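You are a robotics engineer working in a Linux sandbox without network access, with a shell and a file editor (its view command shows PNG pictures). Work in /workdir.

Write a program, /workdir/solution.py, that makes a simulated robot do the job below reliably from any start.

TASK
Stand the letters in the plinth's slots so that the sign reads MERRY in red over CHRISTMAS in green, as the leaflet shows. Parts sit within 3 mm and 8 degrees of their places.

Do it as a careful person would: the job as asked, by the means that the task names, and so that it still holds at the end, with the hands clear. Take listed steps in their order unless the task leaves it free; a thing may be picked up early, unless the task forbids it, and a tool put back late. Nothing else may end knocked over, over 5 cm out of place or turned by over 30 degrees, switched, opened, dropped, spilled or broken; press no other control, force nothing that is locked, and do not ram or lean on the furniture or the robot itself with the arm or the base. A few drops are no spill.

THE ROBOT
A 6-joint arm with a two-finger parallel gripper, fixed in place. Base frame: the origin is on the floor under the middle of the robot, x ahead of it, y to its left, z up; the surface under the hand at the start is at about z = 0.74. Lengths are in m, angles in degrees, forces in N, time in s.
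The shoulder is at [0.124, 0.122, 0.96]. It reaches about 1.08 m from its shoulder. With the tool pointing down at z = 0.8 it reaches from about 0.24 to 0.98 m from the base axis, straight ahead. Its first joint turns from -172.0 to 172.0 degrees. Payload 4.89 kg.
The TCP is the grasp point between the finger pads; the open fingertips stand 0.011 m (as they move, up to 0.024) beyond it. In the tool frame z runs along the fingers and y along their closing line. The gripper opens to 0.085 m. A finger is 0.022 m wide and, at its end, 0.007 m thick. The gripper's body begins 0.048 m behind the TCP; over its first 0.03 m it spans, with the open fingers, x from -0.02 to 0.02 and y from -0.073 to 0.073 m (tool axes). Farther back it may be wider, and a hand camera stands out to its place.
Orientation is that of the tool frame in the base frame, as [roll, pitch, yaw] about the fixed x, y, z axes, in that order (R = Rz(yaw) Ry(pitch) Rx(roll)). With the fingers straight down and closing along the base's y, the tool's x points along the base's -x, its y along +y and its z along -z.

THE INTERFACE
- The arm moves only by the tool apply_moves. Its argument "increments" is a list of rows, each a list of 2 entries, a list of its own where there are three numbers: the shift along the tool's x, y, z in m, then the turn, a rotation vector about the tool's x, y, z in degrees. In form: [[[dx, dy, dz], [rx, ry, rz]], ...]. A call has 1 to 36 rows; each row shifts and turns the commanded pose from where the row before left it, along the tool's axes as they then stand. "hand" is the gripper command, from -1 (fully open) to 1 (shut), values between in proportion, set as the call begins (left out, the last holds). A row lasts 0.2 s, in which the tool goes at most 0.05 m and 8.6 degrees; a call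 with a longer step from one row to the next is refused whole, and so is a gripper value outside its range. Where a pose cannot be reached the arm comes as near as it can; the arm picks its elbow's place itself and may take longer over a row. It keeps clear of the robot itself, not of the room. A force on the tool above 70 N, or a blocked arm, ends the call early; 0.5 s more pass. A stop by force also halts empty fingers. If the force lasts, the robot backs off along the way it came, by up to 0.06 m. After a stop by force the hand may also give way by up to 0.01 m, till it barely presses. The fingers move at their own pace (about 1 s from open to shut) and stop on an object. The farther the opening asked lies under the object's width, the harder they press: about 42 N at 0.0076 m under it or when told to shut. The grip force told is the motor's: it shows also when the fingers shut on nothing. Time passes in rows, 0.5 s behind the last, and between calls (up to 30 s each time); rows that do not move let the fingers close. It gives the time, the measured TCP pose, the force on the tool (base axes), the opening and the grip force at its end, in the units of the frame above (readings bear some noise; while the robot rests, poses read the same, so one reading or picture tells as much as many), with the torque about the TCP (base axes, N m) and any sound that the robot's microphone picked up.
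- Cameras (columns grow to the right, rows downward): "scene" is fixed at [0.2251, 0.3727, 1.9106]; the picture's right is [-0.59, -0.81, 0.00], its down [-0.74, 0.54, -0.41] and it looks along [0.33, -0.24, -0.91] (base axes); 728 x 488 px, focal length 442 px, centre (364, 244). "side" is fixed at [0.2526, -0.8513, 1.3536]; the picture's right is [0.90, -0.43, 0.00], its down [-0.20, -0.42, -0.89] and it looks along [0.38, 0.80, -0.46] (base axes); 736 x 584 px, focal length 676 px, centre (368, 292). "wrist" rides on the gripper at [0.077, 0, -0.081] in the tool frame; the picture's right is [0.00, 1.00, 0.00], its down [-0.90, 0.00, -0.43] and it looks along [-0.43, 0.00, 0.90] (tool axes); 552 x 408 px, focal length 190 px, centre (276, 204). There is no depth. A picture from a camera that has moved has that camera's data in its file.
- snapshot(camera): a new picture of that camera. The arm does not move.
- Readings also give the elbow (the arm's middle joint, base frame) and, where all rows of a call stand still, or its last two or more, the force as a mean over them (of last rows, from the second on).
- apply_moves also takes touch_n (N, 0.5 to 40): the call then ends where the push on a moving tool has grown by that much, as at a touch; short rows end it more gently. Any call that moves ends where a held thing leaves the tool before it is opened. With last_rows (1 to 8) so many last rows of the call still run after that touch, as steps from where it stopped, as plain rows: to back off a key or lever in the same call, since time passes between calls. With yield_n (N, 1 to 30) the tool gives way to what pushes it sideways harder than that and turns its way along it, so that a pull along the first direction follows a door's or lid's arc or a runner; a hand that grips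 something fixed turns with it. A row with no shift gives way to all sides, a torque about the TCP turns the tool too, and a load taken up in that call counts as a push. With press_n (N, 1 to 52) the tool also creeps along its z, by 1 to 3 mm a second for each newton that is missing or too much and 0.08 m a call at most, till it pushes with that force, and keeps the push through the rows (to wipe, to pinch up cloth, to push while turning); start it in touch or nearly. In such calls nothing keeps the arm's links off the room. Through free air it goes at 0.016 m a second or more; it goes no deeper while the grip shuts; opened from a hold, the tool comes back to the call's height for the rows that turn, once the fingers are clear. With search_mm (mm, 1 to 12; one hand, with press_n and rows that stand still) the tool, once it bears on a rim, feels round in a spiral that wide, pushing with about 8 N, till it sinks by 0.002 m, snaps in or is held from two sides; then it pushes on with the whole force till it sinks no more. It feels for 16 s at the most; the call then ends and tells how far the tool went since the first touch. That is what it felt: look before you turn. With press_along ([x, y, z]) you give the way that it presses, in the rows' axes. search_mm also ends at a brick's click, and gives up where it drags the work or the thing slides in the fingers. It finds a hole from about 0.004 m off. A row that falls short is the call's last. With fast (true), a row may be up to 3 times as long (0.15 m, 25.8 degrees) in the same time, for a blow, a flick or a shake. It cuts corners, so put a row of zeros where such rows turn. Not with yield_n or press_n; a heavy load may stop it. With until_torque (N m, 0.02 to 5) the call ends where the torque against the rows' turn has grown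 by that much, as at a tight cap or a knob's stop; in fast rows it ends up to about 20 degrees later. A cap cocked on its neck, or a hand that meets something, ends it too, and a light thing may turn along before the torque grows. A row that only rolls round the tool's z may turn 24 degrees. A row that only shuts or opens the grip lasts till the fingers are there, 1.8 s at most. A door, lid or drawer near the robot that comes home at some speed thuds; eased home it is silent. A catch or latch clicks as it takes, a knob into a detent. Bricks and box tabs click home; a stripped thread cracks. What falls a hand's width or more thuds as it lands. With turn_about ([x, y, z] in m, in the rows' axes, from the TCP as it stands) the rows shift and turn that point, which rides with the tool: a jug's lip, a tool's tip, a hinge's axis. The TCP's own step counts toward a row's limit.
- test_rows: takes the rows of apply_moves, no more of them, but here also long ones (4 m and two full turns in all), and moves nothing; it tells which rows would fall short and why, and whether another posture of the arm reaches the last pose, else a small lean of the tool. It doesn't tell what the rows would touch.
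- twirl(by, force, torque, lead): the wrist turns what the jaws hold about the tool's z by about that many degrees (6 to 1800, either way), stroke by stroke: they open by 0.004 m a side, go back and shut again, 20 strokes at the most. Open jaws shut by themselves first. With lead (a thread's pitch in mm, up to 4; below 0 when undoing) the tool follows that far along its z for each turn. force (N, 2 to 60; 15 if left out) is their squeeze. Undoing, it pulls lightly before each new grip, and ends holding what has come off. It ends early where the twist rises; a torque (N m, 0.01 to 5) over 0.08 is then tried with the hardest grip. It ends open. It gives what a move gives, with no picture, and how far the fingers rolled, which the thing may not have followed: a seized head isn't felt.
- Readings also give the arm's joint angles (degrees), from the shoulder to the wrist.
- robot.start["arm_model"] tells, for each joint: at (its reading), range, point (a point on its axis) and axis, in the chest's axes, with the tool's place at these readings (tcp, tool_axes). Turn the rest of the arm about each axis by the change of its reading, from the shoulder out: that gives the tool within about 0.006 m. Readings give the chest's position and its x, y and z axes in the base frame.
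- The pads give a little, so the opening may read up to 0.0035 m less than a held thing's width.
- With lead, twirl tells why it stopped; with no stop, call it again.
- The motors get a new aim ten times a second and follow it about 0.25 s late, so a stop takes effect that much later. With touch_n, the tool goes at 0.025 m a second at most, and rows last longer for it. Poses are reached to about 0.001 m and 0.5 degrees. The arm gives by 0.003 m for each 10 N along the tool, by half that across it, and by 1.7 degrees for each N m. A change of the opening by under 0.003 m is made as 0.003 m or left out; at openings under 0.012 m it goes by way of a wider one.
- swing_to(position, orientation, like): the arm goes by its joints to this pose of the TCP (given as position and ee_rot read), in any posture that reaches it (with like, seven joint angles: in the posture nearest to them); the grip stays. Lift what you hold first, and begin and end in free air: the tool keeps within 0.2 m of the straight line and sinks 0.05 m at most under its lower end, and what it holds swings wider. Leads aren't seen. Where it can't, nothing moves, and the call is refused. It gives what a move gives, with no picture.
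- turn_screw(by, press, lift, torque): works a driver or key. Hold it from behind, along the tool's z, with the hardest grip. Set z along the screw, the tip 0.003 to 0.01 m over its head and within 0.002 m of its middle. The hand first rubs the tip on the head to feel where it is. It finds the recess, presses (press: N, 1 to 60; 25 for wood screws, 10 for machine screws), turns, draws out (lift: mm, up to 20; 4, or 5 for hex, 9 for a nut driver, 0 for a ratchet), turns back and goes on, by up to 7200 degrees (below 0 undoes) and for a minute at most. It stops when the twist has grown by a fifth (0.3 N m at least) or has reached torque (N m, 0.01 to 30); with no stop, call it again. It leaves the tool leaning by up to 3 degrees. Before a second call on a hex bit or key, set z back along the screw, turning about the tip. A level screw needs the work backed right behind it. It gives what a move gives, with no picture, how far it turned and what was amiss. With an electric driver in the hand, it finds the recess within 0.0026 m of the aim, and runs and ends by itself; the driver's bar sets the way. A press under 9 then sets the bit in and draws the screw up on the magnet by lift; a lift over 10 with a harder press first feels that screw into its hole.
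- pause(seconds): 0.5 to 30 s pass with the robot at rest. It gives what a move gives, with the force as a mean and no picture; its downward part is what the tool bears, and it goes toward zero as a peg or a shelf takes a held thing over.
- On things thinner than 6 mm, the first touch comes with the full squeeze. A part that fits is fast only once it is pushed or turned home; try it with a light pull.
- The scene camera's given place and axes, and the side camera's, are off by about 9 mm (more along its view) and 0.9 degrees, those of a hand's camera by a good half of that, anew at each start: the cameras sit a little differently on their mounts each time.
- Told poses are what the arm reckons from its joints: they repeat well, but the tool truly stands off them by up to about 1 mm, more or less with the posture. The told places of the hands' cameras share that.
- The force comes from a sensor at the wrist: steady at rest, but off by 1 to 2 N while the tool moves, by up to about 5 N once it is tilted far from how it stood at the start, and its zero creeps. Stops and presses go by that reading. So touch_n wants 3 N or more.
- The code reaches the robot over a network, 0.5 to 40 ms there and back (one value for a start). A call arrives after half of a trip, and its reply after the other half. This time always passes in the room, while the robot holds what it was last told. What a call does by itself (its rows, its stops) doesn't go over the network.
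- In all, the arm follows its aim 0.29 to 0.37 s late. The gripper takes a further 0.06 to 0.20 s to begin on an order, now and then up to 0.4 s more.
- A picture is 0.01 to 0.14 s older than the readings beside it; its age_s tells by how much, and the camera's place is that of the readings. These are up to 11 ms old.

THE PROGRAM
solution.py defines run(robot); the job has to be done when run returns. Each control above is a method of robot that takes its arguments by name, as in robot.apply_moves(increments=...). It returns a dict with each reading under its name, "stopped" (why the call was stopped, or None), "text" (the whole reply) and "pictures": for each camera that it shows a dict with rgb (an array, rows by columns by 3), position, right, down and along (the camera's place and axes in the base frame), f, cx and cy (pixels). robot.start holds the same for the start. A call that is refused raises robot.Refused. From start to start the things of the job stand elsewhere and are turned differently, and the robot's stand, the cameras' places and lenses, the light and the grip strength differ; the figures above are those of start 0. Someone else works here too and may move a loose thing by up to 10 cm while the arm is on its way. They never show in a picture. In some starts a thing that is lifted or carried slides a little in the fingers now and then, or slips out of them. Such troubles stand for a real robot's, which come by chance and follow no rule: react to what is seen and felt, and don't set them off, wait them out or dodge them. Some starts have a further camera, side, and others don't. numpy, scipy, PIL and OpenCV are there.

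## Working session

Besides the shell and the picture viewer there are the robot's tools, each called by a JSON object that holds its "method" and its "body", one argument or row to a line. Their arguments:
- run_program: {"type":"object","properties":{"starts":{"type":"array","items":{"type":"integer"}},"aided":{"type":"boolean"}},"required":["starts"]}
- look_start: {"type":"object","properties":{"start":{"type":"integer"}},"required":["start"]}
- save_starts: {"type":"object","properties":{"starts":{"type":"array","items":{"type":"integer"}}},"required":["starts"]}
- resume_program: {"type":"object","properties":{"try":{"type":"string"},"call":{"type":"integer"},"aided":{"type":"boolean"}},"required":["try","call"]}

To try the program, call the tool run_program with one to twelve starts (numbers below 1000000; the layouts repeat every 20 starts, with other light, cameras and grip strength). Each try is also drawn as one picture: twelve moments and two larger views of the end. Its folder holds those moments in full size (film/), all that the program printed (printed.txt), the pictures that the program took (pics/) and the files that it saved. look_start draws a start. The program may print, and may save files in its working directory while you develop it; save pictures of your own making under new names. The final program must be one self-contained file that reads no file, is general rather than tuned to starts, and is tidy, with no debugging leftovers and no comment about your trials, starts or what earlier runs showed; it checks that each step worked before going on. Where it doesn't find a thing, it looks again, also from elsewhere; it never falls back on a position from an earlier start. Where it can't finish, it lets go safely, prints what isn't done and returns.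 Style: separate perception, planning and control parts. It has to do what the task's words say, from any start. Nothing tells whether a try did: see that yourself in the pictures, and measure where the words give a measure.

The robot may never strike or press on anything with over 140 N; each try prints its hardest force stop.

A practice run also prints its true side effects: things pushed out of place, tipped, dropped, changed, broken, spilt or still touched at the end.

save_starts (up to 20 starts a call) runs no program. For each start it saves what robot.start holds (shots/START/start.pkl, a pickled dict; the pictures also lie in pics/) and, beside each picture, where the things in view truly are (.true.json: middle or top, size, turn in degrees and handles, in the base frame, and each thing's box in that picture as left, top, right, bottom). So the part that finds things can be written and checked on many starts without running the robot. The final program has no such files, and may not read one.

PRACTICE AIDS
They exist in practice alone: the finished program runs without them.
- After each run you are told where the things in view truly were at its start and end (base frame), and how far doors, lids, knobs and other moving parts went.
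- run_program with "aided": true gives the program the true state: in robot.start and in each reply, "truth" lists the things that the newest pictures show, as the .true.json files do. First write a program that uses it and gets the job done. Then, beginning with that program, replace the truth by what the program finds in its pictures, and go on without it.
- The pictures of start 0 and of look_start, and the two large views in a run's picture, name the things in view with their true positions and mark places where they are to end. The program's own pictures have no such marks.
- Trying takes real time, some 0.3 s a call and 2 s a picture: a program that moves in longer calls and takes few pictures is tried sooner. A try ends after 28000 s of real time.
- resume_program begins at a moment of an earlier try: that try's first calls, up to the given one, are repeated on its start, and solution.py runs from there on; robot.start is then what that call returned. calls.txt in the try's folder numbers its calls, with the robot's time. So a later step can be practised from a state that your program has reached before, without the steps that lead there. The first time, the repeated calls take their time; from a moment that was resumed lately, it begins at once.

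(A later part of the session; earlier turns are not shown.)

{"method": "run_program", "body": {
  "starts": [110,111,112,113,114,115,116,117,118,119]
}}

```text
start 110: the program ran to its end; ended at 854 s after 374 calls; force stops 0; side effects: none; picture: runs/035_start110/film.png
truly, at the start (base frame, m): red letter m middle [0.439, 0.474, 0.776], turned 140.0 degrees; red letter e middle [0.807, -0.254, 0.776], turned -70.0 degrees; red letter r middle [0.429, -0.025, 0.776], turned -39.0 degrees; red letter r middle [0.584, -0.206, 0.782], turned -90.0 degrees; red letter y middle [0.852, -0.181, 0.776], turned 110.0 degrees; green letter c middle [0.456, 0.265, 0.776], turned -165.0 degrees; green letter h middle [0.447, 0.61, 0.776], turned -29.0 degrees; green letter r middle [0.704, -0.206, 0.782], turned -90.0 degrees; green letter i middle [0.449, -0.192, 0.776], turned -168.0 degrees; green letter s middle [0.725, 0.262, 0.776], turned -98.0 degrees; green letter t middle [0.55, 0.632, 0.776], turned 163.0 degrees; green letter m middle [0.52, 0.202, 0.776], turned -140.0 degrees; green letter a middle [0.644, -0.134, 0.782], turned -90.0 degrees; green letter s middle [0.767, 0.507, 0.776], turned 53.0 degrees; stepped sign plinth middle [0.634, 0.16, 0.781], turned -90.0 degrees; green letter n middle [0.52, 0.455, 0.782], turned -85.0 degrees
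truly, at the end (base frame, m): red letter m middle [0.674, 0.252, 0.844], turned -90.0 degrees; red letter e middle [0.674, 0.206, 0.844], turned -90.0 degrees; red letter r middle [0.674, 0.114, 0.844], turned -90.0 degrees; red letter r middle [0.674, 0.16, 0.844], turned -90.0 degrees; red letter y middle [0.674, 0.068, 0.844], turned -90.0 degrees; green letter c middle [0.598, 0.344, 0.788], turned -90.0 degrees; green letter h middle [0.598, 0.298, 0.788], turned -90.0 degrees; green letter r middle [0.598, 0.252, 0.788], turned -90.0 degrees; green letter i middle [0.598, 0.206, 0.788], turned -89.0 degrees; green letter s middle [0.598, -0.024, 0.788], turned -90.0 degrees; green letter t middle [0.598, 0.114, 0.788], turned 90.0 degrees; green letter m middle [0.598, 0.068, 0.788], turned -90.0 degrees; green letter a middle [0.598, 0.022, 0.788], turned 90.0 degrees; green letter s middle [0.598, 0.16, 0.788], turned -90.0 degrees; stepped sign plinth middle [0.634, 0.16, 0.781], turned -90.0 degrees; red letter o middle [0.704, -0.134, 0.782], turned -90.0 degrees
The sign reads MERRY CHRISTMAS.

start 111: the program ran to its end; ended at 785 s after 369 calls; force stops 0; side effects: none; picture: runs/035_start111/film.png
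truly, at the start (base frame, m): red letter m middle [0.85, 0.359, 0.776], turned 38.0 degrees; red letter e middle [0.858, -0.295, 0.776], turned 94.0 degrees; red letter r middle [0.502, -0.224, 0.776], turned -166.0 degrees; red letter r middle [0.584, -0.406, 0.782], turned -90.0 degrees; red letter y middle [0.805, -0.449, 0.776], turned 96.0 degrees; green letter c middle [0.345, 0.19, 0.776], turned 120.0 degrees; green letter h middle [0.796, 0.232, 0.776], turned -66.0 degrees; green letter r middle [0.426, -0.39, 0.758], turned 3.0 degrees; green letter i middle [0.524, -0.406, 0.782], turned -90.0 degrees; green letter s middle [0.519, 0.034, 0.776], turned -163.0 degrees; green letter t middle [0.472, 0.27, 0.776], turned 20.0 degrees; green letter m middle [0.871, 0.276, 0.776], turned -123.0 degrees; green letter a middle [0.826, -0.352, 0.776], turned -138.0 degrees; green letter s middle [0.444, -0.005, 0.776], turned -16.0 degrees; green letter n middle [0.524, 0.254, 0.782], turned -90.0 degrees; pale letter holder middle [0.614, 0.29, 0.75], turned -90.0 degrees
truly, at the end (base frame, m): red letter m middle [0.674, 0.052, 0.844], turned 90.0 degrees; red letter e middle [0.674, 0.006, 0.844], turned -90.0 degrees; red letter r middle [0.674, -0.086, 0.844], turned -90.0 degrees; red letter r middle [0.674, -0.04, 0.844], turned -90.0 degrees; red letter y middle [0.674, -0.132, 0.844], turned -90.0 degrees; green letter c middle [0.598, 0.144, 0.788], turned -90.0 degrees; green letter h middle [0.598, 0.098, 0.788], turned 90.0 degrees; green letter r middle [0.598, 0.052, 0.788], turned -90.0 degrees; green letter i middle [0.598, 0.006, 0.788], turned 90.0 degrees; green letter s middle [0.598, -0.04, 0.788], turned -90.0 degrees; green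 letter t middle [0.598, -0.086, 0.788], turned 90.0 degrees; green letter m middle [0.598, -0.132, 0.788], turned -90.0 degrees; green letter a middle [0.598, -0.178, 0.788], turned -90.0 degrees; green letter s middle [0.598, -0.224, 0.788], turned -90.0 degrees; green letter n middle [0.524, 0.254, 0.782], turned -90.0 degrees; stepped sign plinth middle [0.634, -0.04, 0.781], turned -90.0 degrees
The sign reads MERRY CHRISTMAS.

start 112: the program ran to its end; ended at 928 s after 415 calls; force stops 0; side effects: none; picture: runs/035_start112/film.png
truly, at the start (base frame, m): red letter m middle [0.788, 0.075, 0.776], turned 38.0 degrees; red letter e middle [0.892, -0.266, 0.776], turned 68.0 degrees; red letter r middle [0.539, -0.218, 0.776], turned -166.0 degrees; red letter r middle [0.455, -0.367, 0.776], turned -172.0 degrees; red letter y middle [0.795, -0.09, 0.776], turned 173.0 degrees; green letter c middle [0.457, 0.189, 0.776], turned 133.0 degrees; green letter h middle [0.875, 0.249, 0.776], turned -164.0 degrees; green letter r middle [0.793, -0.147, 0.776], turned 60.0 degrees; green letter i middle [0.726, -0.228, 0.746], turned -90.0 degrees; green letter s middle [0.542, 0.082, 0.776], turned 86.0 degrees; green letter t middle [0.929, 0.312, 0.776], turned 144.0 degrees; green letter m middle [0.491, 0.32, 0.776], turned -46.0 degrees; green letter a middle [0.856, -0.346, 0.776], turned 93.0 degrees; green letter s middle [0.521, 0.238, 0.776], turned -21.0 degrees; green letter n middle [0.574, 0.304, 0.782], turned -90.0 degrees
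truly, at the end (base frame, m): red letter m middle [0.724, 0.102, 0.844], turned -90.0 degrees; red letter e middle [0.724, 0.056, 0.844], turned -90.0 degrees; red letter r middle [0.724, 0.01, 0.844], turned -90.0 degrees; red letter r middle [0.724, -0.036, 0.844], turned -90.0 degrees; red letter y middle [0.724, -0.082, 0.844], turned -90.0 degrees; green letter c middle [0.648, 0.194, 0.788], turned -90.0 degrees; green letter h middle [0.648, 0.148, 0.788], turned -90.0 degrees; green letter r middle [0.648, 0.102, 0.788], turned -90.0 degrees; green letter i middle [0.648, 0.056, 0.788], turned 90.0 degrees; green letter s middle [0.648, 0.01, 0.788], turned -90.0 degrees; green letter t middle [0.648, -0.036, 0.788], turned 90.0 degrees; green letter m middle [0.648, -0.082, 0.788], turned 90.0 degrees; green letter a middle [0.648, -0.128, 0.788], turned 90.0 degrees; green letter s middle [0.648, -0.174, 0.788], turned -90.0 degrees; stepped sign plinth middle [0.684, 0.01, 0.781], turned -90.0 degrees; green letter n middle [0.574, 0.304, 0.782], turned -90.0 degrees
The sign reads MERRY CHRISTMAS.

start 113: the program ran to its end; ended at 943 s after 413 calls; force stops 0; side effects: none; picture: runs/035_start113/film.png
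truly, at the start (base frame, m): red letter m middle [0.588, 0.293, 0.776], turned -118.0 degrees; red letter e middle [0.872, -0.091, 0.758], turned 43.0 degrees; red letter r middle [0.58, -0.04, 0.776], turned -95.0 degrees; red letter r middle [0.534, -0.268, 0.776], turned -93.0 degrees; red letter y middle [0.872, -0.195, 0.776], turned -49.0 degrees; green letter c middle [0.894, 0.52, 0.776], turned 90.0 degrees; green letter h middle [0.559, 0.58, 0.776], turned 108.0 degrees; green letter r middle [0.719, -0.076, 0.776], turned -176.0 degrees; green letter i middle [0.889, -0.113, 0.776], turned 12.0 degrees; green letter s middle [0.833, 0.338, 0.776], turned 127.0 degrees; green letter t middle [0.617, 0.373, 0.776], turned 54.0 degrees; green letter m middle [0.529, 0.315, 0.776], turned -177.0 degrees; green letter a middle [0.851, 0.024, 0.776], turned 92.0 degrees; green letter s middle [0.949, 0.424, 0.776], turned -138.0 degrees; stepped sign plinth middle [0.734, 0.16, 0.781], turned -90.0 degrees; green letter n middle [0.624, 0.454, 0.782], turned -90.0 degrees
truly, at the end (base frame, m): red letter m middle [0.774, 0.252, 0.844], turned -90.0 degrees; red letter e middle [0.774, 0.206, 0.844], turned -90.0 degrees; red letter r middle [0.774, 0.16, 0.844], turned -90.0 degrees; red letter r middle [0.774, 0.114, 0.844], turned -90.0 degrees; red letter y middle [0.774, 0.068, 0.844], turned -90.0 degrees; green letter c middle [0.698, 0.344, 0.788], turned -90.0 degrees; green letter h middle [0.698, 0.298, 0.788], turned -90.0 degrees; green letter r middle [0.698, 0.252, 0.788], turned -90.0 degrees; green letter i middle [0.698, 0.206, 0.788], turned 90.0 degrees; green letter s middle [0.698, 0.16, 0.788], turned -90.0 degrees; green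 letter t middle [0.698, 0.114, 0.788], turned -90.0 degrees; green letter m middle [0.698, 0.068, 0.788], turned -90.0 degrees; green letter a middle [0.698, 0.022, 0.788], turned 90.0 degrees; green letter s middle [0.698, -0.024, 0.788], turned -90.0 degrees; stepped sign plinth middle [0.734, 0.16, 0.781], turned -90.0 degrees; red letter o middle [0.804, -0.134, 0.782], turned -90.0 degrees
The sign reads MERRY CHRISTMAS.

start 114: the program ran to its end; ended at 815 s after 370 calls; force stops 0; side effects: none; picture: runs/035_start114/film.png
truly, at the start (base frame, m): red letter m middle [0.733, 0.271, 0.776], turned 171.0 degrees; red letter e middle [0.846, -0.265, 0.776], turned -159.0 degrees; red letter r middle [0.467, -0.164, 0.776], turned 107.0 degrees; red letter r middle [0.584, -0.256, 0.782], turned -90.0 degrees; red letter y middle [0.644, -0.256, 0.782], turned -90.0 degrees; green letter c middle [0.441, 0.217, 0.776], turned -105.0 degrees; green letter h middle [0.504, 0.291, 0.776], turned -40.0 degrees; green letter r middle [0.745, 0.003, 0.776], turned -98.0 degrees; green letter i middle [0.46, -0.261, 0.776], turned 108.0 degrees; green letter s middle [0.41, 0.446, 0.776], turned 78.0 degrees; green letter t middle [0.462, 0.55, 0.776], turned -180.0 degrees; green letter m middle [0.454, 0.365, 0.776], turned -105.0 degrees; green letter a middle [0.785, -0.141, 0.776], turned -97.0 degrees; green letter s middle [0.796, 0.439, 0.776], turned -123.0 degrees; dark letter holder middle [0.614, -0.22, 0.75], turned -90.0 degrees; red letter o middle [0.704, -0.184, 0.782], turned -90.0 degrees
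truly, at the end (base frame, m): red letter m middle [0.674, 0.203, 0.844], turned -90.0 degrees; red letter e middle [0.674, 0.157, 0.844], turned -90.0 degrees; red letter r middle [0.674, 0.064, 0.844], turned -90.0 degrees; red letter r middle [0.674, 0.11, 0.844], turned -90.0 degrees; red letter y middle [0.674, 0.018, 0.844], turned -90.0 degrees; green letter c middle [0.598, 0.294, 0.788], turned -90.0 degrees; green letter h middle [0.598, 0.248, 0.788], turned -90.0 degrees; green letter r middle [0.598, 0.202, 0.788], turned -90.0 degrees; green letter i middle [0.598, 0.156, 0.788], turned -90.0 degrees; green letter s middle [0.598, -0.073, 0.788], turned -90.0 degrees; green letter t middle [0.598, 0.064, 0.788], turned 90.0 degrees; green letter m middle [0.598, 0.018, 0.788], turned 90.0 degrees; green letter a middle [0.598, -0.028, 0.788], turned -90.0 degrees; green letter s middle [0.598, 0.11, 0.788], turned -90.0 degrees; stepped sign plinth middle [0.634, 0.11, 0.781], turned -90.0 degrees; green letter n middle [0.542, 0.424, 0.782], turned -90.0 degrees
The sign reads MERRY CHRISTMAS.

start 115: the program ran to its end; ended at 819 s after 374 calls; force stops 0; side effects: none; picture: runs/035_start115/film.png
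truly, at the start (base frame, m): red letter m middle [0.525, 0.183, 0.776], turned 5.0 degrees; red letter e middle [0.874, -0.203, 0.776], turned 83.0 degrees; red letter r middle [0.514, -0.054, 0.776], turned -64.0 degrees; red letter r middle [0.829, -0.278, 0.776], turned -133.0 degrees; red letter y middle [0.561, -0.132, 0.776], turned 162.0 degrees; green letter c middle [0.683, 0.53, 0.776], turned 31.0 degrees; green letter h middle [0.464, 0.213, 0.776], turned 27.0 degrees; green letter r middle [0.842, -0.144, 0.776], turned 112.0 degrees; green letter i middle [0.431, -0.361, 0.776], turned -98.0 degrees; green letter s middle [0.446, 0.268, 0.776], turned -99.0 degrees; green letter t middle [0.831, 0.491, 0.776], turned -35.0 degrees; green letter m middle [0.515, 0.122, 0.776], turned -66.0 degrees; green letter a middle [0.644, -0.184, 0.782], turned -90.0 degrees; green letter s middle [0.457, 0.322, 0.776], turned 17.0 degrees; stepped sign plinth middle [0.634, 0.11, 0.781], turned -90.0 degrees; leaflet middle [0.858, 0.118, 0.873], turned -88.0 degrees
truly, at the end (base frame, m): red letter m middle [0.674, 0.202, 0.844], turned 90.0 degrees; red letter e middle [0.674, 0.156, 0.844], turned -90.0 degrees; red letter r middle [0.674, 0.064, 0.844], turned -90.0 degrees; red letter r middle [0.674, 0.11, 0.844], turned -90.0 degrees; red letter y middle [0.674, 0.018, 0.844], turned -90.0 degrees; green letter c middle [0.598, 0.294, 0.788], turned -90.0 degrees; green letter h middle [0.598, 0.248, 0.788], turned 90.0 degrees; green letter r middle [0.598, 0.202, 0.788], turned -90.0 degrees; green letter i middle [0.598, 0.156, 0.788], turned 90.0 degrees; green letter s middle [0.598, 0.11, 0.788], turned -90.0 degrees; green letter t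 middle [0.598, 0.064, 0.788], turned -90.0 degrees; green letter m middle [0.598, 0.018, 0.788], turned 90.0 degrees; green letter a middle [0.598, -0.028, 0.788], turned 90.0 degrees; green letter s middle [0.598, -0.074, 0.788], turned -90.0 degrees; stepped sign plinth middle [0.634, 0.11, 0.781], turned -90.0 degrees; green letter n middle [0.524, 0.404, 0.782], turned -90.0 degrees
The sign reads MERRY CHRISTMAS.

start 116: the program ran to its end; ended at 841 s after 385 calls; force stops 0; side effects: none; picture: runs/035_start116/film.png
truly, at the start (base frame, m): red letter m middle [0.557, 0.358, 0.776], turned 67.0 degrees; red letter e middle [0.883, -0.208, 0.776], turned 117.0 degrees; red letter r middle [0.534, -0.122, 0.746], turned -111.0 degrees; red letter r middle [0.684, -0.246, 0.782], turned -90.0 degrees; red letter y middle [1.005, -0.274, 0.776], turned 29.0 degrees; green letter c middle [0.615, 0.264, 0.776], turned -89.0 degrees; green letter h middle [0.565, 0.556, 0.776], turned 151.0 degrees; green letter r middle [0.549, -0.241, 0.776], turned 90.0 degrees; green letter i middle [0.978, -0.174, 0.776], turned -65.0 degrees; green letter s middle [0.904, 0.414, 0.776], turned -165.0 degrees; green letter t middle [0.651, 0.577, 0.776], turned 71.0 degrees; green letter m middle [0.582, 0.191, 0.776], turned -121.0 degrees; green letter a middle [0.658, -0.127, 0.776], turned 5.0 degrees; green letter s middle [0.574, 0.3, 0.776], turned -89.0 degrees; dark letter holder middle [0.714, -0.21, 0.75], turned -90.0 degrees; red letter o middle [0.804, -0.174, 0.782], turned -90.0 degrees
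truly, at the end (base frame, m): red letter m middle [0.774, 0.202, 0.844], turned -90.0 degrees; red letter e middle [0.774, 0.156, 0.844], turned -90.0 degrees; red letter r middle [0.774, 0.064, 0.844], turned -90.0 degrees; red letter r middle [0.774, 0.11, 0.844], turned -90.0 degrees; red letter y middle [0.774, 0.018, 0.844], turned 90.0 degrees; green letter c middle [0.698, 0.294, 0.788], turned -90.0 degrees; green letter h middle [0.698, 0.249, 0.788], turned 90.0 degrees; green letter r middle [0.698, 0.202, 0.788], turned -90.0 degrees; green letter i middle [0.698, 0.156, 0.788], turned -90.0 degrees; green letter s middle [0.698, 0.11, 0.788], turned -90.0 degrees; green letter t middle [0.698, 0.064, 0.788], turned 90.0 degrees; green letter m middle [0.698, 0.018, 0.788], turned 90.0 degrees; green letter a middle [0.698, -0.028, 0.788], turned 90.0 degrees; green letter s middle [0.698, -0.074, 0.788], turned -90.0 degrees; stepped sign plinth middle [0.734, 0.11, 0.781], turned -90.0 degrees; green letter n middle [0.624, 0.404, 0.782], turned -90.0 degrees
The sign reads MERRY CHRISTMAS.

start 117: the program ran to its end; ended at 855 s after 393 calls; force stops 0; side effects: none; picture: runs/035_start117/film.png
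truly, at the start (base frame, m): red letter m middle [0.582, 0.282, 0.776], turned -74.0 degrees; red letter e middle [0.634, -0.184, 0.782], turned -90.0 degrees; red letter r middle [0.484, -0.058, 0.776], turned 150.0 degrees; red letter r middle [0.911, -0.254, 0.776], turned 88.0 degrees; red letter y middle [0.784, -0.021, 0.776], turned 13.0 degrees; green letter c middle [0.471, 0.287, 0.776], turned -63.0 degrees; green letter h middle [0.583, 0.554, 0.776], turned 70.0 degrees; green letter r middle [0.977, -0.269, 0.776], turned 88.0 degrees; green letter i middle [0.512, -0.268, 0.776], turned -144.0 degrees; green letter s middle [0.834, 0.551, 0.776], turned 106.0 degrees; green letter t middle [0.573, 0.146, 0.776], turned 20.0 degrees; green letter m middle [0.535, 0.353, 0.776], turned 81.0 degrees; green letter a middle [0.867, -0.229, 0.776], turned -157.0 degrees; green letter s middle [0.787, 0.16, 0.776], turned -116.0 degrees; green letter n middle [0.601, 0.395, 0.782], turned -89.0 degrees; pale letter holder middle [0.69, 0.433, 0.75], turned -89.0 degrees
truly, at the end (base frame, m): red letter m middle [0.724, 0.202, 0.844], turned 90.0 degrees; red letter e middle [0.724, 0.156, 0.844], turned -90.0 degrees; red letter r middle [0.724, 0.11, 0.844], turned -90.0 degrees; red letter r middle [0.724, 0.064, 0.844], turned -90.0 degrees; red letter y middle [0.724, 0.018, 0.844], turned 91.0 degrees; green letter c middle [0.648, 0.294, 0.788], turned -90.0 degrees; green letter h middle [0.648, 0.248, 0.788], turned -90.0 degrees; green letter r middle [0.648, 0.202, 0.788], turned -90.0 degrees; green letter i middle [0.648, 0.156, 0.788], turned 90.0 degrees; green letter s middle [0.648, 0.11, 0.788], turned -90.0 degrees; green letter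 t middle [0.648, 0.064, 0.788], turned 90.0 degrees; green letter m middle [0.648, 0.018, 0.788], turned 90.0 degrees; green letter a middle [0.648, -0.028, 0.788], turned -90.0 degrees; green letter s middle [0.648, -0.074, 0.788], turned -90.0 degrees; stepped sign plinth middle [0.684, 0.11, 0.781], turned -90.0 degrees; green letter n middle [0.601, 0.395, 0.782], turned -89.0 degrees
The sign reads MERRY CHRISTMAS.

start 118: the program ran to its end; ended at 1020 s after 458 calls; force stops 0; side effects: none; picture: runs/035_start118/film.png
truly, at the start (base frame, m): red letter m middle [0.536, 0.312, 0.776], turned -154.0 degrees; red letter e middle [0.619, 0.265, 0.776], turned -90.0 degrees; red letter r middle [0.596, 0.067, 0.776], turned -59.0 degrees; red letter r middle [0.511, -0.205, 0.776], turned -164.0 degrees; red letter y middle [0.744, -0.156, 0.782], turned -90.0 degrees; green letter c middle [0.423, 0.505, 0.776], turned -33.0 degrees; green letter h middle [0.949, 0.517, 0.776], turned 137.0 degrees; green letter r middle [0.92, -0.182, 0.776], turned 87.0 degrees; green letter i middle [0.897, -0.1, 0.776], turned 79.0 degrees; green letter s middle [0.591, 0.325, 0.776], turned 97.0 degrees; green letter t middle [0.556, 0.652, 0.776], turned -73.0 degrees; green letter m middle [0.638, 0.635, 0.776], turned 150.0 degrees; green letter a middle [0.881, -0.182, 0.746], turned 29.0 degrees; green letter s middle [0.502, 0.379, 0.776], turned -168.0 degrees; stepped sign plinth middle [0.734, 0.21, 0.781], turned -90.0 degrees
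truly, at the end (base frame, m): red letter m middle [0.774, 0.302, 0.844], turned -90.0 degrees; red letter e middle [0.774, 0.256, 0.844], turned -90.0 degrees; red letter r middle [0.774, 0.21, 0.844], turned -90.0 degrees; red letter r middle [0.774, 0.164, 0.844], turned -90.0 degrees; red letter y middle [0.774, 0.118, 0.844], turned 90.0 degrees; green letter c middle [0.698, 0.394, 0.788], turned -90.0 degrees; green letter h middle [0.698, 0.348, 0.788], turned 90.0 degrees; green letter r middle [0.698, 0.302, 0.788], turned -90.0 degrees; green letter i middle [0.698, 0.256, 0.788], turned -90.0 degrees; green letter s middle [0.698, 0.21, 0.788], turned -90.0 degrees; green letter t middle [0.698, 0.164, 0.788], turned -90.0 degrees; green letter m middle [0.698, 0.118, 0.788], turned 90.0 degrees; green letter a middle [0.698, 0.072, 0.788], turned -90.0 degrees; green letter s middle [0.698, 0.026, 0.788], turned -90.0 degrees; stepped sign plinth middle [0.734, 0.21, 0.781], turned -90.0 degrees; red letter o middle [0.804, -0.084, 0.782], turned -90.0 degrees
The sign reads MERRY CHRISTMAS.

start 119: the program ran to its end; ended at 1334 s after 597 calls; force stops 0; side effects: none; picture: runs/035_start119/film.png
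truly, at the start (base frame, m): red letter m middle [0.776, 0.585, 0.776], turned 56.0 degrees; red letter e middle [0.563, -0.089, 0.758], turned -169.0 degrees; red letter r middle [0.483, -0.06, 0.776], turned 39.0 degrees; red letter r middle [0.51, -0.169, 0.776], turned 94.0 degrees; red letter y middle [0.92, -0.198, 0.776], turned -53.0 degrees; green letter c middle [0.498, 0.502, 0.776], turned 153.0 degrees; green letter h middle [0.465, 0.327, 0.776], turned 157.0 degrees; green letter r middle [0.469, -0.243, 0.776], turned -153.0 degrees; green letter i middle [0.575, -0.208, 0.782], turned -91.0 degrees; green letter s middle [0.512, 0.179, 0.776], turned 176.0 degrees; green letter t middle [0.902, 0.499, 0.776], turned 145.0 degrees; green letter m middle [0.785, 0.281, 0.776], turned 47.0 degrees; green letter a middle [0.859, -0.167, 0.755], turned -28.0 degrees; green letter s middle [0.563, 0.228, 0.776], turned 91.0 degrees; green letter n middle [0.574, 0.454, 0.782], turned -90.0 degrees
truly, at the end (base frame, m): red letter m middle [0.724, 0.252, 0.844], turned 90.0 degrees; red letter e middle [0.724, 0.206, 0.844], turned -90.0 degrees; red letter r middle [0.724, 0.16, 0.844], turned -90.0 degrees; red letter r middle [0.724, 0.114, 0.844], turned -90.0 degrees; red letter y middle [0.724, 0.068, 0.844], turned 90.0 degrees; green letter c middle [0.648, 0.344, 0.788], turned -90.0 degrees; green letter h middle [0.648, 0.298, 0.788], turned -90.0 degrees; green letter r middle [0.648, 0.252, 0.788], turned -90.0 degrees; green letter i middle [0.648, 0.206, 0.788], turned 90.0 degrees; green letter s middle [0.648, -0.024, 0.788], turned -90.0 degrees; green letter t middle [0.648, 0.114, 0.788], turned -90.0 degrees; green letter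 m middle [0.648, 0.068, 0.788], turned -90.0 degrees; green letter a middle [0.648, 0.022, 0.788], turned -90.0 degrees; green letter s middle [0.648, 0.16, 0.788], turned -90.0 degrees; stepped sign plinth middle [0.684, 0.16, 0.781], turned -90.0 degrees; red letter o middle [0.756, -0.138, 0.782], turned -91.0 degrees
Trying again: the red M is not where it was.
Trying again: the red R slipped out of the fingers.
Trying again: the green H slipped out of the fingers.
The sign reads MERRY CHRISTMAS.
```

```bash
cd /workdir; cmp solution.py dev/cand_035.py && cp solution.py dev/good_035.py && echo same
```

```text
same
```

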